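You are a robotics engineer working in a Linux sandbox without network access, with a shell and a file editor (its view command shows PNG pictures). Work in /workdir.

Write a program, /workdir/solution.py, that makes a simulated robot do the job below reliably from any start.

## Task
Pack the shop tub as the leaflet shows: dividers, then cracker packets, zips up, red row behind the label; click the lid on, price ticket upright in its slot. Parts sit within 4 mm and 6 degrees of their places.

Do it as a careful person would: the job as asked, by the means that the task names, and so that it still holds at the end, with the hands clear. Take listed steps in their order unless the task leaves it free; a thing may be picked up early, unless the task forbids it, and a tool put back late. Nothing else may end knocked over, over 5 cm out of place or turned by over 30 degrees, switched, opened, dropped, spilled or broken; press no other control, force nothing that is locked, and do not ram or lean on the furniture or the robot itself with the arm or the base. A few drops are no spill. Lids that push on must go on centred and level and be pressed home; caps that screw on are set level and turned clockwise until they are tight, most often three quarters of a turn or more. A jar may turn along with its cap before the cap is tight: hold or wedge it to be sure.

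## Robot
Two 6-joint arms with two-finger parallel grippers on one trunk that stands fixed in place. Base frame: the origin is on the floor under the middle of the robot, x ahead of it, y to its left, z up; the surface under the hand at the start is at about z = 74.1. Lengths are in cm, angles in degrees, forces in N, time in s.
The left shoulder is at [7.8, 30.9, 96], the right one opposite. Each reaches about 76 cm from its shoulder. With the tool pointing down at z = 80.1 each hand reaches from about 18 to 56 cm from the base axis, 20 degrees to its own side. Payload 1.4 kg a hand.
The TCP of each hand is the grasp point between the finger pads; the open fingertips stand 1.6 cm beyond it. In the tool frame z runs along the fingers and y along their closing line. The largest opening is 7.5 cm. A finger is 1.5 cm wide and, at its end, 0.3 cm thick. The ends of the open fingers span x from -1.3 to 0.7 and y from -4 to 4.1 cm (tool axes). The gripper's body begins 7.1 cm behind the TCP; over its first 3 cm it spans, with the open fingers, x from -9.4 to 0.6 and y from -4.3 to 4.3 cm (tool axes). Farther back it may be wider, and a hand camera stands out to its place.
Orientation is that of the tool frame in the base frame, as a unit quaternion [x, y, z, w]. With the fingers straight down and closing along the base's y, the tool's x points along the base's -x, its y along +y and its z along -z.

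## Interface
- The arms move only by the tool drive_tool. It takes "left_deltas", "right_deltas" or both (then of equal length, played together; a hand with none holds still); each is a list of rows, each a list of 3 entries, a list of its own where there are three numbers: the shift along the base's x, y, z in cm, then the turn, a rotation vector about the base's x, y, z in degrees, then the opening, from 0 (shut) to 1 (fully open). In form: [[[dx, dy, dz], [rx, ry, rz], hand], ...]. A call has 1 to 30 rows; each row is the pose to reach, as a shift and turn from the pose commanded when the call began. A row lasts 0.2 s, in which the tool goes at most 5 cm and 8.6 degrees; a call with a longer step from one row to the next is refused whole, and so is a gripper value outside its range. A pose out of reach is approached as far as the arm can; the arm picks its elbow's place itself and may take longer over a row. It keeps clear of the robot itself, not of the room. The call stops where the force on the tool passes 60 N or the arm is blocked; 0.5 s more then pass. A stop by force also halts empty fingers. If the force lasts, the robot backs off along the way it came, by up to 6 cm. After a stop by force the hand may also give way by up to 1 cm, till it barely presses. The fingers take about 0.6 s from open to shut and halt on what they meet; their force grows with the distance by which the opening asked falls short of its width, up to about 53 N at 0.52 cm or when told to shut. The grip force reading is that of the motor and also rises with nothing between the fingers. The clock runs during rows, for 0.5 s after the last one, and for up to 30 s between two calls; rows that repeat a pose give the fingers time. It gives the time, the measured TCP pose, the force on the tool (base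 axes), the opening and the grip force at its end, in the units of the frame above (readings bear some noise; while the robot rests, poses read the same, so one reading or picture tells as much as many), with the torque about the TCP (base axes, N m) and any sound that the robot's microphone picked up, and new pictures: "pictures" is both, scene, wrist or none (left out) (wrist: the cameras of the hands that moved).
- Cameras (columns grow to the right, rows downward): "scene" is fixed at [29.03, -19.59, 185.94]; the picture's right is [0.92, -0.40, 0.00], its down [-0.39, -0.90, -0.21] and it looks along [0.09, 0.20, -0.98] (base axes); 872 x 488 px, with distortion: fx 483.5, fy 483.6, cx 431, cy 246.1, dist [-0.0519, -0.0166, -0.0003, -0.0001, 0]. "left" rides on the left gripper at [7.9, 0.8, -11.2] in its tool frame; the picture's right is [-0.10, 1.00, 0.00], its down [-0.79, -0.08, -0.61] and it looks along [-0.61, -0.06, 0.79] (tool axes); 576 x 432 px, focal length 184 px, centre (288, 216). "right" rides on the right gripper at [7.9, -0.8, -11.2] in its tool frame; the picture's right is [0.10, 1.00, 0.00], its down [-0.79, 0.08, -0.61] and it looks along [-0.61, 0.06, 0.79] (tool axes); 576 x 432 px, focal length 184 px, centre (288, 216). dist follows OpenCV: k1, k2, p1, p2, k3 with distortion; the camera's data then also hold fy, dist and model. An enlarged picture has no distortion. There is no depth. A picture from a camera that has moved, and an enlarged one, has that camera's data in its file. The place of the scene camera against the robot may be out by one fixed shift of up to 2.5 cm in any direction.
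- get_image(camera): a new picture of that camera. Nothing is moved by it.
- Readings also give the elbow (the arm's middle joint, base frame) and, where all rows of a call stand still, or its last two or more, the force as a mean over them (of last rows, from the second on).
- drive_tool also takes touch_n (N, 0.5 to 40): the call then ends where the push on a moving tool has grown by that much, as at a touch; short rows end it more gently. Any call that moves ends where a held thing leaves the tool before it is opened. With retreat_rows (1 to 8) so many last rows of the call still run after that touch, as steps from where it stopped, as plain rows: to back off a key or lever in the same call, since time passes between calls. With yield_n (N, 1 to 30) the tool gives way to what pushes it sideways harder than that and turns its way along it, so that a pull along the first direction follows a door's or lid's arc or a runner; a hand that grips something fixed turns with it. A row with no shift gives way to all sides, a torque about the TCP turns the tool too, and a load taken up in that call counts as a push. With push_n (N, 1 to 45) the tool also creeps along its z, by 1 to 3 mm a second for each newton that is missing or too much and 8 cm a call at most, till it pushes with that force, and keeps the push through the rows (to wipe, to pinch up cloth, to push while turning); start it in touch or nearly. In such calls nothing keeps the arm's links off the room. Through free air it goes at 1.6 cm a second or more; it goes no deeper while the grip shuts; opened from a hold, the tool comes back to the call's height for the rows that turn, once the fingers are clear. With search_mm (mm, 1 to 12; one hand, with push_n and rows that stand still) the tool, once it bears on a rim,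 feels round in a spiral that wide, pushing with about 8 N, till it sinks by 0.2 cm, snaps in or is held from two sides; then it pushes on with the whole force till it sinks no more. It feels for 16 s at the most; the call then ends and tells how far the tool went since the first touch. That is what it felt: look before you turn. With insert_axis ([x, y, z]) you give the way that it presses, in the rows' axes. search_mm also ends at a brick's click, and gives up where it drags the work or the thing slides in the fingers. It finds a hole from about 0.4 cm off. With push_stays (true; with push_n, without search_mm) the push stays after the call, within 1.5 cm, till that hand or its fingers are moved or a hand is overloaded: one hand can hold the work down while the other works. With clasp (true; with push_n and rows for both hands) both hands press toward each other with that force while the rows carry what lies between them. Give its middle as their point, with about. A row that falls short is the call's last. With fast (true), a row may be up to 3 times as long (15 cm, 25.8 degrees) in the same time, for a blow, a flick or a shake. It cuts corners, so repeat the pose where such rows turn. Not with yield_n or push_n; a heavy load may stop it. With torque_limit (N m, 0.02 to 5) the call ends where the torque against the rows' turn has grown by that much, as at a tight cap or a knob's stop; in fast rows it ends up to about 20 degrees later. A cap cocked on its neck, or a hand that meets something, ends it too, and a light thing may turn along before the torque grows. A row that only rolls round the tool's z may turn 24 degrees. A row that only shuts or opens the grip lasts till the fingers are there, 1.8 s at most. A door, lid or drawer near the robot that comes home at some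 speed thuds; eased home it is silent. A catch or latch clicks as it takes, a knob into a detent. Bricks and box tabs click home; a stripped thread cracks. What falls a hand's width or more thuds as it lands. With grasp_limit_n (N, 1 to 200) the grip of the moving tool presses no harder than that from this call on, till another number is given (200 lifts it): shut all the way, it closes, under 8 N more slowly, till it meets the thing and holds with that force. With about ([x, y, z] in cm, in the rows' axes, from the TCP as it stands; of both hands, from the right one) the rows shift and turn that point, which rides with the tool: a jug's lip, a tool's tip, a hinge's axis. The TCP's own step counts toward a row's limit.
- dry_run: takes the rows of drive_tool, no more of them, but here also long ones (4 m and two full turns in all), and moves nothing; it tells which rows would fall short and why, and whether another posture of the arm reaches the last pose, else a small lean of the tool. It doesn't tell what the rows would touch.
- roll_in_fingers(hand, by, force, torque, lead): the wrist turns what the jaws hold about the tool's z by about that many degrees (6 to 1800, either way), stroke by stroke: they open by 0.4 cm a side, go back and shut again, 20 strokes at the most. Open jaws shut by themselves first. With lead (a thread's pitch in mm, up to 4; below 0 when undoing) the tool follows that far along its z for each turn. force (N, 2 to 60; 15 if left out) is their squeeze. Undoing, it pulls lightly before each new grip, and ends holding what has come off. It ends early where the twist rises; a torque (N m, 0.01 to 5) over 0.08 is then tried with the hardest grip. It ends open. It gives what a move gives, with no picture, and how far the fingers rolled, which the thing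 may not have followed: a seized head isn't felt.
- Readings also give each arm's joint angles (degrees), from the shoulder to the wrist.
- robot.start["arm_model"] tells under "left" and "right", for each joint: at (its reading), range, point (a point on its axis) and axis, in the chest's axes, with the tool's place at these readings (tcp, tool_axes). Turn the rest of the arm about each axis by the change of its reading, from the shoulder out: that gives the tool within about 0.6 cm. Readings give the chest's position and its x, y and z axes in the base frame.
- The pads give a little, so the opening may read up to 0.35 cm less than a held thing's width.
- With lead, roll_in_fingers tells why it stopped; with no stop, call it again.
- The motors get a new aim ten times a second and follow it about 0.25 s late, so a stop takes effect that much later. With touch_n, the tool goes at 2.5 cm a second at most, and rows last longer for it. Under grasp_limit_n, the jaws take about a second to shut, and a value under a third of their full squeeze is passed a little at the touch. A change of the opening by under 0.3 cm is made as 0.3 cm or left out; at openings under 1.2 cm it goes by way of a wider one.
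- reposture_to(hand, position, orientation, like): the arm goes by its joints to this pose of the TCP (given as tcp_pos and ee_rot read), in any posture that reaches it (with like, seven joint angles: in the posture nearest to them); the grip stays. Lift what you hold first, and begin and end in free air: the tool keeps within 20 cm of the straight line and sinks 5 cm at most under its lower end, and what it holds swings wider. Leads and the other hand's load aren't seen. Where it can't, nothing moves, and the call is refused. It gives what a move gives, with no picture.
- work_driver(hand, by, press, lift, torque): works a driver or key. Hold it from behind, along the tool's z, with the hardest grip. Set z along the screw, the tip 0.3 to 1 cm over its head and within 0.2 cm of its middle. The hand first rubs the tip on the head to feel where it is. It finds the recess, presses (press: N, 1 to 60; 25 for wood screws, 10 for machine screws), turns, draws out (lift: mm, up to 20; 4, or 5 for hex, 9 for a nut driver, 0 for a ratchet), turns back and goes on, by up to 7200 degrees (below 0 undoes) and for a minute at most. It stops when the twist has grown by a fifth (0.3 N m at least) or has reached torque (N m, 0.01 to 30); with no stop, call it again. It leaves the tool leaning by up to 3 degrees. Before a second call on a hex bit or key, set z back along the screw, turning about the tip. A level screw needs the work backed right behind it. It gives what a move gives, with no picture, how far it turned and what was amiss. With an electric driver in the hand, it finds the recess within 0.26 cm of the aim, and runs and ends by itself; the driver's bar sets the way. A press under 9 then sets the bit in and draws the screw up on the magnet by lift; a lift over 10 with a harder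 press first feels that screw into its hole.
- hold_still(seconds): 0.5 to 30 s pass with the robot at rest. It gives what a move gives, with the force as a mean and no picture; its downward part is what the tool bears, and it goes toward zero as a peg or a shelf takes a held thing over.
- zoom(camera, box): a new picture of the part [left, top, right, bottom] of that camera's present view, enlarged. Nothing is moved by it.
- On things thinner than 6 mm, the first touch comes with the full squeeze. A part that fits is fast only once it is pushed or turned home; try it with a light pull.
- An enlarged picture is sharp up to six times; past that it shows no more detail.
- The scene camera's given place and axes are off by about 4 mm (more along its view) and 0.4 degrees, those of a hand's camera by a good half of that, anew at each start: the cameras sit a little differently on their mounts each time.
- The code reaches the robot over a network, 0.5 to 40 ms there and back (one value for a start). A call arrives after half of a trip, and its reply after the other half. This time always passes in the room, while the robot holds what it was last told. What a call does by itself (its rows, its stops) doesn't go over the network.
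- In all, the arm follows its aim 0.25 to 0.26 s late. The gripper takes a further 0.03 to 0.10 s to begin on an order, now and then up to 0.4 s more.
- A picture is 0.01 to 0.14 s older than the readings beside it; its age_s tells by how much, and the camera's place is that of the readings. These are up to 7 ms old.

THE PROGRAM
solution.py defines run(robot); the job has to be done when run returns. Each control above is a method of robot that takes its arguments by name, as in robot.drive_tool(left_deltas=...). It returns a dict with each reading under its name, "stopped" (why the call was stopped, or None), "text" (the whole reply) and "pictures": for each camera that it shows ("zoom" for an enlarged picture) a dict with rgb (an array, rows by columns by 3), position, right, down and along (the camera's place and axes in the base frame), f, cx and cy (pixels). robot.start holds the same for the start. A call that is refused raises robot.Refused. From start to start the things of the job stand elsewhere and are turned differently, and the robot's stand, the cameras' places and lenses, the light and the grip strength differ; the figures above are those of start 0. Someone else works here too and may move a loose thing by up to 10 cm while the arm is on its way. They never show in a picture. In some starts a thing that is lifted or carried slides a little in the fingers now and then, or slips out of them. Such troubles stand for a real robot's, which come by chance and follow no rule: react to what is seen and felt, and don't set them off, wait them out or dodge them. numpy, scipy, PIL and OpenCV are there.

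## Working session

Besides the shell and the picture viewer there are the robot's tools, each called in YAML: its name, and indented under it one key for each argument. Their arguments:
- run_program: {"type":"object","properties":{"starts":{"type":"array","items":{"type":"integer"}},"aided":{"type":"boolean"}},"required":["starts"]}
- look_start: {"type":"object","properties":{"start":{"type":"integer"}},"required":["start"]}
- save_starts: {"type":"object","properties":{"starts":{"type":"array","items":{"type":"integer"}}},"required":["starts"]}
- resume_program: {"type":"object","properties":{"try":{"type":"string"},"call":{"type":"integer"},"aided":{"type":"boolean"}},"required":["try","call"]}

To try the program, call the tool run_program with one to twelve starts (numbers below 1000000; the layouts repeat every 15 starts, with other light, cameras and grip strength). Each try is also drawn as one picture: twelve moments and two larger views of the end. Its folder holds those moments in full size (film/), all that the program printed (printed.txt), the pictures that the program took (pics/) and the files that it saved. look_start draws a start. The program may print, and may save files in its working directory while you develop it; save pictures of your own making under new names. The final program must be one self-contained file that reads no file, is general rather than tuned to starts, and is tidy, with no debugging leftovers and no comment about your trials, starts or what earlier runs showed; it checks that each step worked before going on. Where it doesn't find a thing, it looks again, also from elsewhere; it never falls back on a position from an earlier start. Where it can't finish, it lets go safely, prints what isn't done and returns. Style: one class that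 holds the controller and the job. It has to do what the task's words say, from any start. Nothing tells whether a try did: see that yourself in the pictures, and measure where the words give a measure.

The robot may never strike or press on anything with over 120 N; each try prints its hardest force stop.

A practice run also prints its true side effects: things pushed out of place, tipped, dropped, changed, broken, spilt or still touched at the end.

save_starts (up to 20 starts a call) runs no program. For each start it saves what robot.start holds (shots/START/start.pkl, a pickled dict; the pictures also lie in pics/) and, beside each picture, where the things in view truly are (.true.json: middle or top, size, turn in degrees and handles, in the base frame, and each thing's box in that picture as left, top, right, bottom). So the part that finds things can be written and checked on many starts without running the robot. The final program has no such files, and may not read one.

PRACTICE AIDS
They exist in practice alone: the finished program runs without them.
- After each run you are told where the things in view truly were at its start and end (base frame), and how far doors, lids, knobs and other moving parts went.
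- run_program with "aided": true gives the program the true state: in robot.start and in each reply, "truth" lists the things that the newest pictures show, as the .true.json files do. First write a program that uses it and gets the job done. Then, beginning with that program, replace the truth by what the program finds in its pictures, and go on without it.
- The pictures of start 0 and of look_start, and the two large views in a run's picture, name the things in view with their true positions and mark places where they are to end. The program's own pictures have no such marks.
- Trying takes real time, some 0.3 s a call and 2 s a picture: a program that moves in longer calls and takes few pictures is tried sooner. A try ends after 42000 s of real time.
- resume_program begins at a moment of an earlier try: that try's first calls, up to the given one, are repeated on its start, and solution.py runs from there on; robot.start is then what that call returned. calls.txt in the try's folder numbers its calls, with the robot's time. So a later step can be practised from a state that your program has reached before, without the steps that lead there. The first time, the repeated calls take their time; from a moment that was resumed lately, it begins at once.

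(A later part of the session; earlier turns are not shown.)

```bash
cd /workdir && du -sh . && ls && ls runs | tail -30 && cat src/e_job.py
```

```text
6.4G	.
build.sh
dev
pics
runs
shots
solution.py
src
src_bak11
src_bak12
src_bak13
start0
093_start166
093_start167
093_start168
093_start169
093_start170
093_start171
093_start175
094_start161
095_start161
096_start161
097_start167
098_start167
099_start175
100_start165
101_start167
102_start161
103_start167
104_start167
105_start167
106_start167
107_start167
108_start167
109_start167
110_start165
111_start165
112_start167
113_start165
114_start167
115_start175
116_start165

    # ------------------------------------------------------------ survey

    def prepare_job(self):
        def upright(length, width, height):
            return -length, length, -width, width, 0, height

        def plate(name, make, length, height):
            return self.new_thing(name, make(), upright(length, PLATE.half, height), enough=.5, arm=self.left,
                                  shapes=(make(), make(False)), wrinkled=False, post=SIDE_POST,
                                  bite=-.3, opening=2.1, widths=(EMPTY, .3), release=1.2, squeeze=200, rolls=9)

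        def packet(shape):
            return self.new_thing('packet', shape, upright(PACKET.width, PACKET.half, PACKET.height), enough=.5,
                                  arm=self.right, shapes=(shape, shape), wrinkled=True, post=FRONT_POST,
                                  bite=1., opening=2.4, widths=(-1, .21), release=1., squeeze=12, rolls=6)

        self.tub = self.new_thing('tub', tub_model(), upright(TUB.length, TUB.width, TUB.height), enough=.55)
        self.rack = self.new_thing('rack', rack_model(), (-RACK.length, RACK.length, -8.4, 5.9, 0, RACK.height),
                                   [(0, RACK.pitch), (1.5, 0)], enough=.45)
        self.tray = self.new_thing('tray', tray_model(), upright(10.45, 8.85, TRAY.height),
                                   [(0, TRAY.row), (TRAY.pitch, 0)], enough=.42)
        self.lid = self.new_thing('lid', lid_model(), upright(LID.length, LID.width, LID.top), arm=self.left,
                                  shapes=[lid_model()] * 2, wrinkled=False, post=SIDE_POST,
                                  bite=.1, opening=3., widths=(1., 2.1), release=2.6, squeeze=200, rolls=21)
        self.ticket = plate('ticket', ticket_model, TICKET.width, TICKET.height)
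        self.shorts = [plate('short divider', short_model, PLATE.short, PLATE.height) for _ in range(2)]
        self.longs = [plate('long divider', long_model, PLATE.long, PLATE.height) for _ in range(3)]
        self.packets = [packet(packet_model()) for _ in range(12)]
        for slot, part in enumerate([self.ticket, *self.shorts, *self.longs], -3):
            part.home = self.rack, shift(0, slot * RACK.pitch, RACK.foot)
            self.assume(part, *part.home, sigmas(.05, .3))
        for k, part in enumerate(self.packets):
            part.home = self.tray, shift((k % 3 - 1) * TRAY.pitch, (k // 3 - 1.5) * TRAY.row, TRAY.foot)
            part.settled = False
            self.assume(part, *part.home, sigmas(.1, 1.))
        for thing in (self.tub, self.rack, self.tray, self.lid):
            self.assume_standing(thing, shift(-100, 0))
            thing.origin = None
        self.site = None

    def other(self, arm):
        return self.left if arm is self.right else self.right

    def parts_of(self, stand):
        return [part for part in self.things if part.parent is stand]

    def near(self, thing, pose, length, angle):
        return (np.abs(untwist(inverse(pose) @ self.pose(thing))) < sigmas(length, angle)).all()

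    def park(self, arm, post=SIDE_POST):
        """Takes a hand out of the other's way, to where its camera overlooks the packing place."""
        x, y, z, yaw, pitch = post
        pose = shift(x, y * arm.side, z) @ tool(yaw * arm.side, pitch)
        if np.linalg.norm(self.pose(arm)[:3, 3] - pose[:3, 3]) > 3:
            self.travel(arm, pose, None if self.carried(arm) else 1.2)

    def discover(self, arm, thing, middle, extent, yaws=np.arange(-145, -34, 6.)):
        """Finds a thing somewhere round middle, from one lookout after another."""
        for aside, yaw, pitch, distance in ((0, 0, 20, 42), (8, 20, 25, 38), (-8, -20, 25, 38), (0, 0, 40, 42)):
            point = np.array([middle[0] - 3, middle[1] + aside, ORIGIN[2]])
            poses = (self.vantage(arm, point, self.bearing(arm, point) / 2 + yaw, pitch + more, 0, distance + more / 2)
                     for more in range(0, 31, 5))
            if self.lookout(arm, poses) and self.find(arm, thing, middle, extent, yaws):
                return
        raise Setback('the %s was not found' % thing.name)

    def overlook(self, arm, pose, yaw, pitch, roll, distance):
        """Takes a camera over a place, from the side that yaw gives, leaning as the reach asks."""
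        point = apply(pose, (0, -1, 3))
        bearing = self.bearing(arm, point)
        poses = (self.vantage(arm, point, bearing + yaw, pitch + more * np.cos(yaw * DEG),
                              roll - more * np.sin(yaw * DEG), distance + more / 4) for more in range(0, 31, 5))
        return self.lookout(arm, poses)

    def calibrate(self, arm, thing):
        """Looks at a thing from several sides, which brings out the arm's hidden errors."""
        for side in ((0, 25, 0, 30), (60, 10, -15, 27), (0, 15, 15, 28), (-65, 10, 20, 28), (-20, 35, -15, 36)):
            if self.overlook(arm, self.pose(thing), *side):
                self.locate(arm, thing)

    def sample_tints(self, view):
        """How much redder and bluer each packet's filled shoulder is than its empty top, times a weight, and that."""
        u, w = np.mgrid[-1.6:1.65:.1, 5.5:8.15:.1].reshape(2, -1)
        picture, samples = np.log(cv2.GaussianBlur(view.rgb, (0, 0), 1.2) + 5), np.zeros((12, 3))
        tints = picture[..., ::2] - picture[..., 1:2]
        for sample, packet in zip(samples, self.packets):
            pose = inverse(self.eye(view.arm)) @ self.pose(packet)
            eye = inverse(pose)[:3, 3] - (0, 0, 6.5)
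            points = apply(pose, np.c_[u, np.sign(eye[1]) * np.minimum((8.3 - w) / 2.4, .9), w])
            spots = project(view, points)
            clear = ((spots > 2) & (spots < np.array(picture.shape[1::-1]) - 3)).all(1)
            self.cover(view, packet)
            for cover, blocks in view.covers:
                clear &= ~hidden(apply(inverse(cover), points), inverse(cover)[:3, 3], blocks + (-.2, .2))
            shoulder, top = (tints[tuple(spots[clear & zone].round().astype(int).T[::-1])]
                             for zone in (w < 6.95, w > 7.45))
            if min(len(shoulder), len(top)) > 30:
                facing = max(abs(eye[1]) / np.linalg.norm(eye) - .15, 0)
                sample[:] = np.r_[shoulder.mean(0) - top.mean(0), 1] * facing * len(shoulder) / len(u)
        return samples

    def sort_packets(self):
        """Tells the packets' colours, three of each, from as many looks as it takes to set them clearly apart."""
        arm, tray, looks, clarity = self.right, self.tray, [], 0
        for yaw, pitch, distance in ((0, 25, 34), (-20, 15, 32), (20, 35, 36), (25, 15, 30), (-25, 30, 34)):
            facing = heading(self.pose(tray)) + 90 - self.bearing(arm, self.pose(tray)[:3, 3])
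            if clarity < 1 and self.overlook(arm, self.pose(tray), facing + yaw, pitch, 0, distance):
                self.locate(arm, tray)
                shoulders = [apply(self.pose(packet), (0, 0, 7)) for packet in self.packets]
                looks.append(self.sample_tints(self.photograph(arm, shoulders, 3.)))
            if len(looks) < 3:
                continue
            red, blue, weight = np.sum(looks, axis=0).T
            depth, hue = (np.hypot(red, blue) + 1e-9) / (weight + 1e-6), np.arctan2(-blue, red) / DEG
            white, rest = np.split(np.argsort(depth), [3])
            rest = rest[np.argsort(hue[rest])]
            for k, colour in zip([*rest, *white], np.repeat(COLOURS, 3)):
                self.packets[k].name = colour + ' packet'
            clarity = min(*np.diff(hue[rest])[2::3] / (7, 30), np.log(depth[rest].min() / depth[white].max()) / .4,
                          weight.min() / .05)
        if clarity < .3:
            raise Setback('the packets\' colours could not be told')

    def survey(self):
        for arm in self.arms:
            self.park(arm)
        self.discover(self.right, self.tray, (50, -27), (14, 22))
        self.calibrate(self.right, self.tray)
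        self.sort_packets()
        self.park(self.right)
        self.discover(self.left, self.rack, (50, 32), (16, 24))
        self.calibrate(self.left, self.rack)
        self.discover(self.left, self.lid, (70, 35), (17, 21))
        self.discover(self.left, self.tub, (55, 0), (12, 20))
        self.seek(self.right, self.tub)

    def seek(self, arm, thing):
        """Searches for a thing round its last known place, first without moving."""
        pose = self.pose(thing)
        around = pose[:2, 3], (12, 12), heading(pose) + SWING
        if not self.find(arm, thing, *around):
            self.park(self.other(arm))
            self.discover(arm, thing, *around)

    def locate(self, arm, thing, *beside):
        """Looks at a standing thing again, and at those beside; searches for it if it is no longer where it was."""
        view = self.photograph(arm, self.extent(thing, *beside))
        if not self.track(view, thing):
            return self.seek(arm, thing)
        for other in beside:
            self.track(view, other)

    # ------------------------------------------------------------ shifting things on the table

    def approach(self, arm, stand, choose, rise, opening):
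        """Hovers over the grasp that choose() gives in the frame of stand, until a look confirms it."""
        for _ in range(5):
            grasp = choose()
            if grasp is None:
                raise OutOfReach('the %s is out of reach' % stand.name)
            before = self.pose(stand) @ grasp
            self.travel(arm, self.above(arm, before, rise), opening)
            hover = self.pose(arm)
            self.locate(arm, stand)
            moved = untwist(inverse(before) @ self.pose(stand) @ grasp) / sigmas(1, 6)
            stayed = np.linalg.norm(self.pose(arm)[:3, 3] - hover[:3, 3]) < 1.5
            if np.linalg.norm(moved) < 1 and stayed and self.reaches(arm, self.pose(stand) @ grasp):
                return grasp
        raise Setback('the %s does not stay in its place' % stand.name)

    def descend(self, arm, target, touch=12):
        """Comes down on a pose from straight above; returns by how much it was stopped short."""
        over = shift(z=2.5) @ target
        self.glide(arm, over if self.reaches(arm, over) else self.above(arm, target, 2.5))
        for _ in range(3):
            self.glide(arm, target, touch_n=touch)
            short = self.pose(arm)[2, 3] - target[2, 3]
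            if short > -.15 and (short < .3 or arm.force[2] > 4):
                break
        return short

    def berth(self, stand, *poses):
        """How far a stand would stay from the other things on its way through the poses."""
        points = box_points(stand.hull)
        way = [blend(a, b, part) for a, b in zip(poses, poses[1:]) for part in np.linspace(.15, 1, 7)] or poses
        return self.room(np.vstack([apply(pose, points) for pose in way]), stand, *self.parts_of(stand)).min()

    def detours(self, stand, goal):
        """Poses by way of which a stand may slide to goal, those that keep clear of the other things first."""
        start = self.pose(stand)
        ahead, aside = (goal - start)[:2, 3]
        poses = [blend(start, goal, .5), shift(y=aside) @ start, shift(ahead) @ start]
        poses += [shift(x, y) @ blend(start, goal, part) for part in (0, .5) for x in (-3, -7) for y in (0, -3, 3)]
        return sorted(poses, key=lambda pose: -min(self.berth(stand, start, pose, goal), 1.5))

    def first_grip(self, arm, stand, grasps, opening, *poses):
        """The first grasp that the arm reaches with the stand at each pose, clear of the other things."""
        probes, own = self.probes(arm, opening), self.parts_of(stand) if stand is self.tub else []
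        for grasp in grasps:
            if (all(self.reaches(arm, pose @ grasp, shift(z=1.5) @ pose @ grasp) for pose in poses)
                    and self.headroom(apply(poses[0] @ grasp, probes), stand, *own) > .15):
                return grasp
        return None

    def slide(self, arm, stand, goal, grasps, opening):
        """Takes a stand by a wall and slides it to goal, round whatever is in the way."""
        self.park(self.other(arm))
        grasp = self.approach(arm, stand, lambda: self.first_grip(arm, stand, grasps, opening, self.pose(stand), goal),
                              max(12 - grasps[0][2, 3], 5), opening)
        start = self.pose(stand)
        stand.origin = start if stand.origin is None else stand.origin
        if all(self.descend(arm, start @ grasp @ shift(y=aside)) > .5 for aside in (0, .3, -.3, .6, -.6)):
            self.lift(arm, 3, 7)
            return
        detour = next((pose for pose in self.detours(stand, goal) if self.reaches(arm, pose @ grasp)), start)
        self.set_grip(arm, 0, grasp_limit_n=30)
        with suppress(Setback):
            self.glide(arm, *(shift(z=.3) @ pose @ grasp for pose in (start, detour, goal)), goal @ grasp, pace=1.)
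        self.set_grip(arm, opening)
        self.assume_standing(stand, self.pose(arm) @ inverse(grasp), 1., 6.)
        self.lift(arm, 3, 9)
        self.locate(arm, stand)

    def slide_tub(self, goal):
        """Slides the tub by an end wall or by its lid's ridge, with the hand that stands more upright there."""
        tub, options = self.tub, []
        aside, depth = (-.5, -.3) if any(part.wrinkled for part in self.parts_of(tub)) else (0, .7)
        for arm in self.arms:
            grasps = [shift(-arm.side * (TUB.length - .1), v, TUB.height - depth) @ tool(90, pitch)
                      for pitch in range(15, 51, 5) for v in (aside, aside - TUB.row)]
            if self.lid.parent is tub:
                grasps = [shift(z=LID.seat + LID.top) @ tool(flip, pitch) for pitch in (15, 30) for flip in (0, 180)]
            grasp = self.first_grip(arm, tub, grasps, 2.6, shift(1.) @ self.pose(tub), goal)
            if grasp is not None and not self.carried(arm):
                options.append((grasp[2, 2], arm, grasps))
        if not options:
            raise OutOfReach('the tub is out of reach')
        _, arm, grasps = min(options, key=lambda option: option[0])
        self.slide(arm, tub, goal, grasps, 2.6)
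        self.locate(self.other(arm), tub)

    def fetch_tub(self):
        """Brings the tub to a place where both hands reach all of it."""
        if self.site is None:
            self.site = max((on_table(x, y) @ turn(W, -90) for x in (37, 35.5, 34) for y in (-1, 1, -3)),
                            key=lambda pose: min(self.berth(self.tub, pose), 3.5))
< truncated lines 291-637 >
..., start, points) + 1:
                with suppress(OutOfReach):
                    slide(goal)
                    return True
        return False

    def nudge(self, part):
        """Draws a fallen part by a fingertip to where it is easier to take; tells whether there is such a place."""
        pose, way = self.pose(part), ZERO
        points, middle = apply(pose, box_points(part.hull, 1.)), apply(pose, part.hull.mean(1))

        def cramp(way):
            far = min(np.hypot(*(middle + way - arm.chain.points[0])[:2]) for arm in self.arms) - 45
            room = self.room(points + way + 3 * W, part, exact=True)
            return np.square(np.maximum(3 - room, 0)).mean() + max(far, 0) / 10

        def suits(arm, tip):
            ends = [shift(*share * way) @ pose @ tip.grasp for share in (.5, 1)]
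            return self.reaches(arm, *ends) and all(self.risk(part, end, 0) < 1.5 for end in ends)

        for _ in range(14):
            way = min((way + (x, y, 0) for x, y in product((0, -.5, .5), repeat=2)), key=cramp)
        if np.linalg.norm(way) < .9:
            return False
        back = -way / np.linalg.norm(way)
        spots = (apply(pose, np.unique(box_points(part.hull * [[1], [0], [1]], 2.), axis=0)) + middle) / 2
        spots = [(spot + (part.hull[1, 1] + .6) * W, 1 + np.linalg.norm(spot - middle + back) / 2) for spot in spots]
        if points[:, 2].min() < ORIGIN[2] + .6:
            behind = middle + (((points - middle) @ back).max() + 1.5) * back
            spots.append((np.r_[behind[:2], ORIGIN[2] + 1], 0))
        tips = [Record(grasp=inverse(pose) @ shift(*spot) @ tool(yaw, pitch) @ shift(z=-TIP), opening=0.,
                       cost=cost + pitch / 100 + tool(yaw)[:3, 0] @ back / 4)
                for spot, cost in spots for yaw in range(-120, 121, 30) for pitch in (5, 30, 45)]
        risk, arm, tip = self.safest(part, tips, suits)
        if risk < 1.5:
            self.close_in(arm, part, tip)
            part.source = self.drag(arm, self.pose(part) @ tip.grasp, way) @ pose
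        return risk < 1.5

    def close_in(self, arm, part, hold):
        """Brings a hand to just short of its hold on a fallen part, looking on the way."""
        self.park(self.other(arm))
        self.travel(arm, self.above(arm, self.pose(part) @ hold.grasp @ shift(z=-4), 7), hold.opening)
        for back in (4, 2):
            view = self.photograph(arm, self.extent(part), 5.)
            for thing in (self.tray, self.rack, self.tub, part):
                self.track(view, thing)
            self.glide(arm, self.pose(part) @ hold.grasp @ shift(z=-back), touch_n=10)

    def pick_up(self, arm, part, hold):
        self.close_in(arm, part, hold)
        self.track(self.photograph(arm, self.extent(part)), part)
        target = self.pose(part) @ hold.grasp
        self.glide(arm, target @ shift(z=-1.2), target, touch_n=8, pace=.4)
        if hold.flat and abs(self.pose(part)[2, 1]) > .99:
            self.press(arm, 4, 16)
        if (inverse(target) @ self.pose(arm))[2, 3] > -.6:
            self.seize(arm, part, hold.held, hold.squeeze, hold.widths)
        self.lift(arm, 10, 11)
        if part.parent is arm and part.wrinkled and arm.width > PACKET.width:  # squeezed narrower by its seams
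            part.shape = placed(part.shape, np.diag([arm.width / 5.45 / (1 + self.mean[self.scale[0]]), 1, 1, 1]))

    def meeting(self, part, giver, held, openings, hover):
        """Where the other hand best takes a held part by its top: the joints' margin, the part's pose, the grasp."""
        taker, options = self.other(giver), [(-1, None, None)]
        holding = apply(held, np.vstack([hand_points(opening) for opening in openings]))
        taking = hand_points(part.opening)
        needed = np.where(taking[:, 2] > -2, .4, 1.9) + .3 * len(openings)
        top = shift(z=part.hull[2, 1] + part.bite)
        grasps = [top @ tool(flip, pitch) for pitch in (15, 25, 5) for flip in (0, 180)]
        grasps = [grasp for grasp in grasps if (cdist(holding, apply(grasp, taking)) > needed).all()
                  and self.facing(taker, hover, grasp) is not None]

        def ease(arm, pose):
            if apply(pose, (-4.4, 0, -20))[1] * arm.side < 7 or pose[2, 2] > .2:
                return -1
            sets = [self.joints_for(arm, pose @ shift(z=-back)) for back in (0, 8)]
            return min(-1 if joints is None else np.abs(arm.limits.T - joints).min() for joints in sets)

        for quaternion in np.random.default_rng(0).normal(size=(1500 * bool(grasps), 4)):
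            pose = frame(from_quaternion(quaternion), (44, 0, ORIGIN[2] + 23)) @ shift(*-part.hull.mean(1))
            giving = ease(giver, pose @ held)
            options += [(min(giving, ease(taker, pose @ grasp)), pose, grasp) for grasp in grasps if giving > 0]
        return max(options, key=lambda option: option[0])

    def home_in(self, arm, part, grasp):
        """Brings a hand onto a part in the other one, by its own camera alone; tells whether it saw the part."""
        self.travel(arm, self.pose(part) @ grasp @ shift(z=-8), part.opening)
        self.loosen(part, sigmas(.4, 2), shift(*part.hull.mean(1)))
        away, seen = -np.sign(apply(inverse(self.pose(arm)) @ self.pose(part.parent), -10 * W)[1]), 0
        for aside, back in ((10, 8), (5, 7), (0, 5), (0, 2.5)):
            target = self.pose(part) @ grasp @ shift(0, away * aside, -back)
            if self.reaches(arm, target):
                self.glide(arm, target, pace=1.)
                seen += self.track(self.photograph(arm, self.extent(part), 2.), part)
        if seen > 1:
            self.glide(arm, *(self.pose(part) @ grasp @ shift(z=-back) for back in (2, 0)), pace=.6)
        return seen > 1

    def take_over(self, arm, part, grasp):
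        """Shuts a hand on a part's top and opens the other; of a packet it first feels that this is the thin end."""
        giver, width, thin = part.parent, part.parent.width, True
        if part.wrinkled:
            self.set_grip(giver, 0, grasp_limit_n=1)  # to give way, as a packet changes shape when its zip is squeezed
            self.set_grip(arm, .6, grasp_limit_n=1.5)
            thin = arm.width < .8
        if thin and self.seize(arm, part, grasp, part.squeeze, (EMPTY, .8)):
            self.set_grip(giver, width + 1.4, grasp_limit_n=200)
            return True
        self.set_grip(arm, part.opening)
        return False

    def hand_over(self, part, hover):
        """Passes a part to the other hand, which takes it by its top; tells whether that worked."""
        giver, taker = part.parent, self.other(part.parent)
        for _ in range(5):
            _, pose, grasp = self.meeting(part, giver, inverse(self.in_hand(part)), [giver.width], hover)
            if pose is None:
                break
            self.park(taker)
            self.travel(giver, pose @ inverse(self.in_hand(part)))
            self.track(self.photograph(giver, self.extent(part), 4.), part)
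            if not self.near(part, pose, 2, 15):
                continue
            seen = self.home_in(taker, part, grasp)
            taken = seen and self.take_over(taker, part, grasp)
            free = giver if taken else taker
            self.glide(free, self.pose(free) @ shift(z=-7), pace=1.)
            if taken:
                part.source = on_table(*pose[:2, 3])
            if taken or seen and part.wrinkled:
                return taken
            self.jolt(part)
        return False

    def set_down(self, arm):
        """Lays what a hand holds on the freest spot of the table."""
        part = self.carried(arm)
        if part is None:
            return
        probes = self.probes(arm, arm.width + 1.5)
        hand = frame(part.source[:3, :3]) @ shift(*-part.hull.mean(1)) @ inverse(self.in_hand(part))
        hand = shift(z=-apply(hand, probes)[:, 2].min()) @ hand
        body = apply(self.in_hand(part), box_points(part.hull))
        targets = [on_table(x, y) @ turn(W, yaw) @ hand
                   for yaw, x, y in product(range(0, 360, 45), (32, 40, 48), range(-18, 25, 6))]
        target = max(targets, key=lambda pose: (self.reaches(arm, pose, shift(z=4) @ pose),
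                                                self.room(apply(pose, probes)).min() > 1.5,
                                                self.room(apply(pose, body)).min()))
        self.park(self.other(arm))
        self.travel(arm, self.above(arm, target, 6))
        self.descend(arm, target, 6)
        self.set_grip(arm, arm.width + 1.5)
        self.lose(part)
        self.lift(arm, 4, 10)

    def recover(self, part, place, hover, slack):
        """Gets a fallen part into a hand that can bring it to hover; tells whether it has fallen into its place."""
        def suits(arm, hold):
            if hold.top:
                return self.facing(arm, hover, hold.held) is not None
            return self.meeting(part, arm, hold.held, hold.widths, hover)[0] > 5

        holds = list(self.holds(part))
        for count in range(8):
            if self.is_arm(part.parent):
                if np.isclose(part.grasp[2, 3], part.hull[2, 1] + part.bite) or self.hand_over(part, hover):
                    part.fallen, part.shape = False, part.shapes[0]
                    self.fetch_tub()
                    return False
                self.set_down(part.parent)
            self.hunt(part)
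            for goal in (place, place @ turn(W, 180)):
                if (self.miss(part, goal) < slack).all() and part is not self.lid:
                    part.fallen, part.shape = False, part.shapes[0]
                    self.assume(part, self.tub, goal, sigmas(.15, 1.5))
                    return True
            risk, arm, hold = self.safest(part, holds, suits)
            if risk > 1.5 and count < 5 and (self.make_room(part) or (risk > 8 or count % 2) and self.nudge(part)):
                continue
            if risk < 25:
                hold.cost += .7
                self.pick_up(arm, part, hold)
        raise Setback('the %s has fallen and could not be picked up' % part.name)

    # ------------------------------------------------------------ the job

    def set_divider(self, plate, place):
        stages = [stage(TUB.height + .5, (.12, .2, .4), (2, 1.2, 1.5)),
                  stage(PLATE.height + .7, (.1, .1, .4), (2, 1, 1)), stage(.6, (.3, .25, .4), (3, 2, 2))]
        self.insert(plate, place, stages, sigmas((.35, .35, .3), (5, 2.5, 3)))

    def set_packet(self, colour, number, place):
        packet = [packet for packet in self.packets if packet.name.startswith(colour)][number]
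        if packet.parent is self.tray and self.least_roll(packet, shift(.5) @ self.pose(packet)) > packet.rolls:
            self.bring_tray(packet)
        stages = [stage(TUB.height + .5, (.2, .2, .5), (2, 2, 3)),
                  stage(PLATE.height + .7, (.12, .25, .4), (2, 1.5, 3)), stage(.8, (.4, .4, .5), (3, 3, 4))]
        self.insert(packet, place, stages, sigmas((.4, .4, .4), (5, 5, 6)))

    def click(self, arm):
        """Presses the lid harder and harder until it is heard to snap on."""
        for force in (15, 25, 35, 45, 45):
            if 'snap' not in self.heard:
                self.press(arm, force, 12)
        self.relax(arm, 3.5)
        self.loosen(self.tub, sigmas((.8, .8, 0), (0, 0, 3)))
        return 'snap' in self.heard

    def close_lid(self):
        lid, tub = self.lid, self.tub
        if lid.parent is None and not lid.fallen:
            self.park(self.right)
            self.discover(self.left, lid, self.pose(lid)[:2, 3], (12, 12), heading(self.pose(lid)) + SWING)
            self.bring_lid()
        self.heard = ''
        stages = [stage(2.5, (.2, .2, .5), 1.5), stage(.9, (.1, .1, .25), (.8, .6, .5))]
        self.insert(lid, shift(z=LID.seat), stages, sigmas((.7, .7, .4), (5, 5, 3)), self.click)
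        self.things = [thing for thing in self.things if thing is not lid]
        tub.shape, tub.hull[2, 1] = placed(lid.shape, shift(z=LID.seat), tub.hull), LID.seat + LID.top
        self.loosen(tub, sigmas((.2, .2, .12), (.1, .1, .5)))

    def set_ticket(self):
        """Dips one corner into the slot and brings it up to the slot's end, so that the other corner fits in."""
        depth = LID.top - LID.floor
        stages = [stage(depth + 1.2, (.2, .2, .4), (2, 1.5, 1.5)),
                  stage(depth + .75, (.12, .08, .2), (2, 1.5, .8), -.3, 8),
                  stage(depth - .25, (.5, .25, .2), (3, 4, 1.5), .2, 8), stage(.4, (.3, .25, .4), 3)]
        self.insert(self.ticket, shift(z=LID.seat + LID.floor), stages, sigmas((.35, .35, .35), (5, 4, 4)))

    def put_back(self, stand, move):
        for _ in range(3):
            if stand.origin is None or self.near(stand, stand.origin, 2, 15):
                return
            move(stand.origin)
        raise Setback('the %s is not back in its place' % stand.name)

    def steps(self):
        floor = shift(z=TUB.floor)
        yield 'finding the things', self.survey
        yield 'fetching the tub', self.fetch_tub
        for plate, u in zip(self.shorts, (TUB.groove, -TUB.groove)):
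            yield 'short divider', partial(self.set_divider, plate, floor @ shift(u) @ turn(W, 90))
        for plate, v in zip(self.longs, (TUB.row, 0, -TUB.row)):
            yield 'long divider', partial(self.set_divider, plate, floor @ shift(0, v))
        for row, colour in enumerate(COLOURS):
            for number in range(3):
                place = floor @ shift((1 - number) * TUB.cell, (row - 1.5) * TUB.row)
                yield colour + ' packet', partial(self.set_packet, colour, number, place)
        yield 'tray back in its place', partial(self.put_back, self.tray, self.slide_tray)
        yield 'lid', self.close_lid
        yield 'ticket', self.set_ticket
        yield 'rack back in its place', partial(self.put_back, self.rack, self.slide_rack)
        for arm in self.arms:
            yield arm.name + ' hand clear', partial(self.park, arm)

    def attempt(self, step):
        """Does a step, afresh after a setback; returns the last setback if it never worked."""
        for _ in range(3):
            try:
                return step()
            except (Setback, self.robot.Refused) as trouble:
                setback = trouble
        return setback

    def give_up(self):
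        for arm in self.arms:
            for move in (partial(self.lift, straight=5, rise=10), self.set_down, self.park):
                with suppress(Setback, self.robot.Refused):
                    move(arm)

    def work(self):
        steps = list(self.steps())
        for count, (_, step) in enumerate(steps):
            setback = self.attempt(step)
            if setback is not None:
                self.give_up()
                print('Stopped: %s. Not done: %s.' % (setback, ', '.join(name for name, _ in steps[count:])))
                return
        print('The tub is packed, its lid is on and the ticket stands in its slot.')
```

```bash
cd /workdir && sed -n 250,600p src/e_job.py
```

```text
                return
            with suppress(OutOfReach):
                self.slide_tub(self.site)
        raise Setback('the tub could not be brought to the packing place')

    def slide_tray(self, goal):
        """Slides the tray by the front wall of an empty pocket."""
        pockets = [packet.home[1] for packet in self.packets if packet.parent is not self.tray]
        grasps = [pocket @ shift(u, -1.38, TRAY.height - TRAY.foot - .2) @ tool(flip, pitch)
                  for pocket in pockets for flip, u in ((180, 1.5), (0, -1.5), (0, 0)) for pitch in (15, 25)]
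        self.slide(self.right, self.tray, goal, grasps, 1.8)

    def bring_tray(self, packet):
        """Slides the tray as little as it takes to have all its packets within reach, or at least this one."""
        tray, start = self.tray, self.pose(self.tray)
        moves = sorted(product(range(-14, 1, 2), range(-10, 5, 2), (0, -12, 12)),
                       key=lambda move: np.linalg.norm(np.multiply(move, (1, 1.5, .4))))
        goals = [shift(x, y) @ start @ turn(W, angle) for x, y, angle in moves[1:]]
        for wanted, spare in ((self.parts_of(tray), 2.), ([packet], 1.)):
            for goal in goals:
                if (self.berth(tray, goal) > 1.5 and self.berth(tray, start, self.detours(tray, goal)[0], goal) > 1
                        and all(self.least_roll(part, shift(spare) @ goal @ part.base) <= part.rolls
                                for part in wanted[::-1])):
                    return self.slide_tray(goal)
        raise Setback('the %s cannot be brought within reach' % packet.name)

    def slide_rack(self, goal):
        """Slides the rack by a pair of bars from which the divider is gone."""
        grasps = [shift(0, v, RACK.height - .55) @ tool(flip, pitch, out * roll) @ shift(z=-1.4)
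                  for roll, v, pitch in product((0, 5, 10, 15), (2 * RACK.pitch, 0), (15, 25))
                  for flip, out in ((0, 1), (180, -1))]
        self.slide(self.left, self.rack, goal, grasps, 2.1)

    def drag(self, arm, spot, way):
        """Presses the fingertip down from a spot and draws it along; returns the shift that it made."""
        self.glide(arm, spot @ shift(z=-1.5), spot, pace=.8)
        self.press(arm, 3)
        start = self.pose(arm)
        self.glide(arm, shift(*way) @ start, pace=.6, wait=1, push_n=3, insert_axis=[0, 0, -1])
        end = self.pose(arm)
        self.glide(arm, end @ shift(z=-1), pace=.6)
        walled_in = self.room(end[None, :3, 3])[0] < -1
        self.lift(arm, *(10, 11) if walled_in else (2, 7))
        return shift(*(end - start)[:2, 3])

    def drag_lid(self, way, spots, opening, tilts):
        """Draws the lid over the table, with the lower fingertip pressed down from one of the spots."""
        arm, lid = self.left, self.lid
        grasps = [shift(*spot) @ tool(flip, pitch, out * tilt) @ shift(0, -out * opening / 2, -TIP) for tilt in tilts
                  for spot in spots for pitch in (15, 25, 5, 35) for flip, out in ((0, 1), (180, -1))]

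        def choose():
            return self.first_grip(arm, lid, grasps, opening, self.pose(lid), shift(*way) @ self.pose(lid))

        grasp = self.approach(arm, lid, choose, 4., opening)
        self.assume_standing(lid, self.drag(arm, self.pose(lid) @ grasp, way) @ self.pose(lid), 1.2, 7.)
        self.locate(arm, lid)

    def bring_lid(self):
        """Draws the lid in until its ridge can be taken, and the rack too where that is in the way."""
        lid, arm = self.lid, self.left
        behind_ridge = 10, [(0, 1.5, LID.top + .5)], 0., range(10, 46, 5)
        in_slot = 6, [(u, .35, LID.top + .5) for u in (0, -2, 2)], 1.55, (54, 58, 62)
        hooks = behind_ridge, in_slot, (6, [(0, -4.5, LID.height + .7)], 0., (45, 50, 55, 60))
        for _ in range(10):
            pose = self.pose(lid)
            inward = -self.outward(arm, pose)
            ways = np.arange(0, 26.)
            rolls = [self.least_roll(lid, shift(*way * inward) @ pose) for way in ways]
            free = next((way - 1 for way in ways[1:] if self.berth(lid, shift(*way * inward) @ pose) < 1.2), ways[-1])
            enough, easy = (next((way for way, roll in zip(ways, rolls) if roll <= most), ways[-1])
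                            for most in (lid.rolls - 3, 6))
            if rolls[0] <= 9 or (rolls[0] <= lid.rolls and free < 3):
                return
            if free < enough:
                self.slide_rack(shift(*min(easy - free + 1, 12) * inward) @ self.pose(self.rack))
                continue
            for most, *hook in hooks:
                with suppress(OutOfReach):
                    self.drag_lid(min(easy, free, most) * inward, *hook)
                    break
        raise Setback('the lid could not be drawn within reach')

    # ------------------------------------------------------------ taking and setting parts

    def grasps(self, part, pose):
        """The reachable grasps on the top of a part at this pose, those with the least roll first."""
        arm, top = part.arm, shift(z=part.hull[2, 1] + part.bite)
        for roll in range(0, part.rolls + 1, 3):
            for flip in (0, 180)[::arm.side]:
                outward = np.sign((pose @ tool(flip))[:3, 1] @ self.outward(arm, pose))
                for pitch in (15, 20, 25, 10):
                    grasp = top @ tool(flip, pitch, outward * roll)
                    if (self.reaches(arm, pose @ grasp, shift(z=2) @ pose @ grasp)
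                            and self.raised(arm, pose @ grasp, 7) is not None):
                        yield roll, grasp, top @ tool(flip, pitch)

    def least_roll(self, part, pose):
        return next(self.grasps(part, pose), (90,))[0]

    def facing(self, arm, pose, grasp):
        """The way round, of the two that look alike, in which an arm can hold a part at a pose."""
        return next((half for half in (np.eye(4), turn(W, 180)) if self.reaches(arm, pose @ half @ grasp)), None)

    def seize(self, arm, part, grasp, squeeze, widths):
        """Shuts the fingers on a part; opens them again unless they halt within the widths."""
        opening = arm.width
        try:
            self.set_grip(arm, 0, grasp_limit_n=squeeze)
        except Slipped:  # drawn out of the other hand
            self.set_grip(arm, 0)
        if not widths[0] < arm.width < widths[1]:
            self.set_grip(arm, opening)
            return False
        part.grasp, part.settled = grasp, False
        self.assume(part, arm, inverse(grasp), np.zeros(6))
        self.loosen(part, sigmas((.3, .05, .25), (4, 4, 1) if part.fallen else (.7, 1.2, .7)), grasp)
        return True

    def take(self, part, hover):
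        """Takes a standing part by its top, in a way that lets the arm bring it to hover in the tub's frame."""
        arm, stand = part.arm, part.parent or part

        def choose():
            for _, grasp, held in self.grasps(part, self.pose(part)):
                if self.facing(arm, shift(.7) @ self.pose(self.tub) @ hover, held) is not None:
                    part.grasp = held
                    return inverse(self.pose(stand)) @ self.pose(part) @ grasp
            return None

        self.park(self.other(arm), part.post)
        for _ in range(2):
            grasp = self.approach(arm, stand, choose, 5., 1.5 if stand is self.tub else part.opening)
            part.source = self.pose(part)
            taken = (self.descend(arm, self.pose(stand) @ grasp) < .45
                     and self.seize(arm, part, part.grasp, part.squeeze, part.widths))
            self.lift(arm, *(10, 11) if stand is self.tub else (3, 7))
            if taken:
                return
        raise (Setback if stand is part else Slipped)('the %s could not be taken' % part.name)

    def miss(self, part, goal):
        """How far a part is from goal in the tub's frame: at its foot, or at its middle once it is let go."""
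        middle = shift(z=part.hull[2, 1] / 2 * (not self.is_arm(part.parent)))
        return np.abs(untwist(inverse(self.pose(self.tub) @ goal @ middle) @ self.pose(part) @ middle))

    def inspect(self, arm, part):
        """Looks at the tub and at a part that the arm is setting into it; returns how many cameras saw the part."""
        seen = 0
        for eye in (self.other(arm), arm):
            view = self.photograph(eye, self.extent(self.tub, part), 1.)
            self.track(view, self.tub)
            if not part.wrinkled or self.height(self.pose(part)) > TUB.height - 1:
                seen += self.track(view, part)
        return seen

    def sight(self, arm, part):
        """Finds a held part over the tub. A zip is too thin to be felt, so a packet has to be seen."""
        for needed in (1, 2, 2):
            if self.inspect(arm, part) >= needed:
                return
            self.loosen(part, sigmas(.6, 4), part.grasp)
        if part.wrinkled:
            self.assume(part, None, inverse(on_table()) @ part.source, np.zeros(6))
            raise Slipped('the %s has not come with the hand' % part.name)

    def bring(self, part, goal, **options):
        return self.glide(part.parent, self.pose(self.tub) @ goal @ inverse(self.in_hand(part)), **options)

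    def carry(self, part, hover):
        """Carries a held part to hover in the tub's frame; returns the way round that it faces."""
        arm, tub = part.parent, self.tub
        for _ in range(4):
            self.park(self.other(arm), part.post)
            before, grasp = self.pose(tub), inverse(self.in_hand(part))
            half = self.facing(arm, before @ hover, grasp)
            if half is None:
                self.site = NEAR_SITE
            else:
                self.travel(arm, before @ hover @ half @ grasp)
            self.locate(self.other(arm), tub, part)
            if half is not None and np.linalg.norm((self.pose(tub) - before)[:2, 3]) < 1.5:
                return half
            self.fetch_tub()
        raise Setback('the %s could not be brought over the tub' % part.name)

    def lower(self, part, place, stages, slack):
        """Lowers a held part, setting it right at each stage; tells whether it got to its place."""
        handedness = turn(W, 180 * (part.grasp[0, 0] < 0))
        for halt in stages:
            goal = place @ handedness @ halt.offset @ handedness
            for _ in range(4):
                self.bring(part, goal, touch_n=8)
                (self.sight if halt is stages[0] else self.inspect)(part.parent, part)
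                miss = self.miss(part, goal)
                if miss[2] > .7:
                    return False
                if (miss < halt.tolerance).all():
                    break
        self.bring(part, place, touch_n=8, pace=.4)
        return (self.miss(part, place) < slack).all()

    def let_go(self, part, place):
        arm = part.parent
        self.relax(arm)
        self.set_grip(arm, part.release)
        self.assume(part, self.tub, place, sigmas((.15, .1, .3), (1.5, 2, 1)))
        self.lift(arm, 5, 8)
        self.inspect(arm, part)

    def insert(self, part, place, stages, slack, fasten=lambda arm: True):
        """Sets a part into its place in the tub's frame; where it is stopped, it tries a little aside."""
        hover = shift(z=.5) @ place @ stages[0].offset
        for _ in range(8):
            try:
                if part.fallen and self.recover(part, place, shift(.7) @ NEAR_SITE @ hover, slack):
                    return
                if not self.is_arm(part.parent):
                    self.take(part, hover)
                goal = place @ self.carry(part, hover)
                aside = turn(W, 137.5 * part.stops)[:3, 0] * np.sqrt(part.stops / 3) * stages[1].tolerance[:3]
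                if self.lower(part, goal @ shift(*aside), stages, slack) and fasten(part.parent):
                    self.let_go(part, goal)
                    if (self.miss(part, goal) < slack).all():
                        return
                else:
                    self.relax(part.parent)
                    self.bring(part, goal @ stages[0].offset)
                    self.jolt(part)
                    part.stops, part.post = part.stops + 1, FRONT_POST if part.post == SIDE_POST else SIDE_POST
            except Slipped:
                self.lose(part)
        raise Setback('the %s does not go into its place' % part.name)

    # ------------------------------------------------------------ parts that have fallen

    def lose(self, part):
        part.fallen, part.shape, part.source = True, part.shapes[1], self.pose(part)
        self.assume_standing(part, shift(-100, 0))

    def look_round(self, arm, part, middle, extent, distance):
        """Pairs of pictures of a place from all sides, each with its camera's pose and what may hide the part."""
        place, views = shift(middle[0], middle[1] + 1, middle[2] - 3), []
        corners = middle + box_points([(-extent, extent), (-extent, extent), (-3, 3)])
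        corners = corners[np.hypot(*(corners - middle).T[:2]) < 1.1 * extent]
        self.park(self.other(arm))
        for yaw, pitch, roll in ((65, 10, -20), (20, -12, 0), (0, 22, 0), (-75, 0, 12)):
            if not self.overlook(arm, place, yaw, pitch, roll, distance):
                continue
            for aside in (0, 3.5):
                self.glide(arm, shift(*-aside * self.outward(arm, self.pose(arm))) @ self.pose(arm), pace=1.2)
                view = self.photograph(arm, corners)
                for stand in (self.tray, self.rack, self.tub):
                    self.track(view, stand)
                self.cover(view, part)
                view.eye = self.eye(arm)
                views.append(view)
        return views

    def hunt(self, part):
        """Searches for a part round where it was last known, then farther off; a closer look settles each find."""
        last = apply(part.source, part.hull.mean(1))
        places = [(np.r_[last[:2] + aside, ORIGIN[2] + 3], 15)
                  for aside in ((0, 0), (12, 0), (-6, 14), (-6, -14), (14, 20), (14, -20))]
        for middle, wide in (places[0], (last - 2 * W, 6), *places[1:]):
            for extent, distance, enough in ((wide, 34, .55), (8.5, 27, .8)):
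                self.assume_standing(part, shift(-100, 0))
                arm = part.arm if abs(middle[1]) < 10 else self.left if middle[1] > 0 else self.right
                found = self.make_out(self.look_round(arm, part, middle, extent, distance), part, middle, extent)
                middle = apply(found.pose, part.hull.mean(1))
                if found.merit < enough:
                    break
            else:
                part.source = found.pose
                return self.assume(part, None, inverse(on_table()) @ found.pose, sigmas(.12, 1.2))
        raise Setback('the %s has fallen and was not found' % part.name)

    def holds(self, part):
        """The ways to take a part that lies anyhow: by its top, by its faces at another side, or by two sides."""
        length, half, height = part.hull[:, 1]
        top, openings = shift(z=height + part.bite), (part.opening - .4, part.widths[1] + .8)
        for narrow, pitch, flip, roll in product((0, 1), (15, 25, 5, -8), (0, 180), (0, -10, 10, -20, 20)):
            yield Record(grasp=top @ tool(flip, pitch, roll), held=top @ tool(flip, pitch), opening=openings[narrow],
                         widths=part.widths, squeeze=part.squeeze, top=True, flat=False,
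                         cost=narrow / 2 + abs(roll) / 25 + abs(pitch - 15) / 60)
        if part is self.lid:
            return
        spots = [(u, w, np.sign(u) * 90) for u in (-length, length) for w in (.27 * height, .5 * height)]
        spots += [(u, 0, 180) for u in ((0, 1.5 - length, length - 1.5) if length > 4 else (0,))]
        for (u, w, angle), flip, pitch in product(spots, (0, 180), range(-45, 46, 15)):
            grasp = shift(u, 0, w) @ turn(V, angle) @ shift(z=-.3) @ tool(flip, pitch)
            yield Record(grasp=grasp, held=grasp, opening=half + 1.8, widths=(max(half - .1, EMPTY), 2 * half + .4),
                         squeeze=1.5 if part.wrinkled else part.squeeze, top=False, flat=False,
                         cost=1 + abs(pitch) / 90)
        if length > 4:
            yaw, width, spots = 0, height, [(u, 0, height / 2) for u in (-4.4, 4.4)]
        else:
            yaw, width, spots = 90, 2 * length, [(0, 0, height * share) for share in (.42, .25, .58)]
        rolls = (0, -12, 12) if part.wrinkled else (0,)
        for spot, side, flip, pitch, roll in product(spots, (-90, 90), (0, 180), range(-30, 46, 15), rolls):
            dip = 0 if part.wrinkled else max(np.sin(pitch * DEG) * TIP_CORNERS)
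            face = shift(*spot) @ turn(U, side) @ turn(W, yaw) @ shift(z=dip - .65 * half)
            grasp = face @ tool(flip, pitch, roll) @ shift(z=-TIP)
            yield Record(grasp=grasp, held=grasp, opening=width + 1., widths=(width - 1.2, width + .6),
                         squeeze=20 if length > 4 else 3, top=False, flat=not part.wrinkled,
                         cost=1.2 + abs(pitch) / 60 + abs(roll) / 30 + abs(spot[2] - spots[0][2]) / 2)

    def risk(self, part, target, opening):
        """How much a hand at target and its wrist would crowd the table and the other things, or shut on them."""
        points = np.vstack([hand_points(opening, .5), box_points(((-11, 2), (-5, 5), (-26, -12)), 1.5)])
        points = apply(target @ shift(z=-.6), points)
        room = np.minimum(self.room(points, part, exact=True), points[:, 2] - ORIGIN[2])
        jaws = TIP_CORNERS, (-.4 * opening, .4 * opening), (0, TIP + (.2 if opening < 3 else -.5))
        pinched = opening > 0 and (self.room(apply(target, box_points(jaws, .2)), part, exact=True) < 0).any()
        return np.maximum(.3 - room, 0).sum() + 30 * pinched

    def safest(self, part, holds, suits):
        """The hold that is least risky, counting it as a risk if it does not suit: the risk, the arm, the hold."""
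        pose, best = self.pose(part), (np.inf, np.inf, None, None)
        for hold, arm in product(sorted(holds, key=lambda hold: hold.cost), self.arms):
            target = pose @ hold.grasp
            if (hold.cost < best[0] and target[2, 2] < -.55 and self.reaches(arm, target, target @ shift(z=-4))
                    and self.reaches(arm, shift(*self.outward(arm, pose) + 2 * W) @ target)):
                risk = self.risk(part, target, hold.opening)
                if hold.cost + risk < best[0] and not suits(arm, hold):
                    risk += 6
                if hold.cost + risk < best[0]:
                    best = hold.cost + risk, risk, arm, hold
        return best[1:]

    def make_room(self, part):
        """Slides a stand away from a part that has fallen on the table beside it; tells whether there was one."""
        points = apply(self.pose(part), box_points(part.hull, 1.))
        feet = points[points[:, 2] < ORIGIN[2] + .6]

        def gap(stand, pose, spots):
            local = apply(inverse(pose), spots)[:, :2]
            return np.maximum(stand.hull[:2, 0] - local, local - stand.hull[:2, 1]).max(1).min(initial=4.)

        ways = sorted(product(range(-6, 5, 2), range(-6, 7, 2)), key=np.linalg.norm)
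        for stand, slide in ((self.tub, self.slide_tub), (self.tray, self.slide_tray), (self.rack, self.slide_rack)):
            start = self.pose(stand)
            goals = [shift(*way) @ start for way in ways]
            goal = max(goals, key=lambda goal: gap(stand, goal, points) - 9 * (self.berth(stand, goal) < 1))
            if len(feet) and gap(stand, start, feet) > -1 and gap(stand, goal, points) > gap(stand, start, points) + 1:
                with suppress(OutOfReach):
                    slide(goal)
                    return True
        return False

    def nudge(self, part):
```

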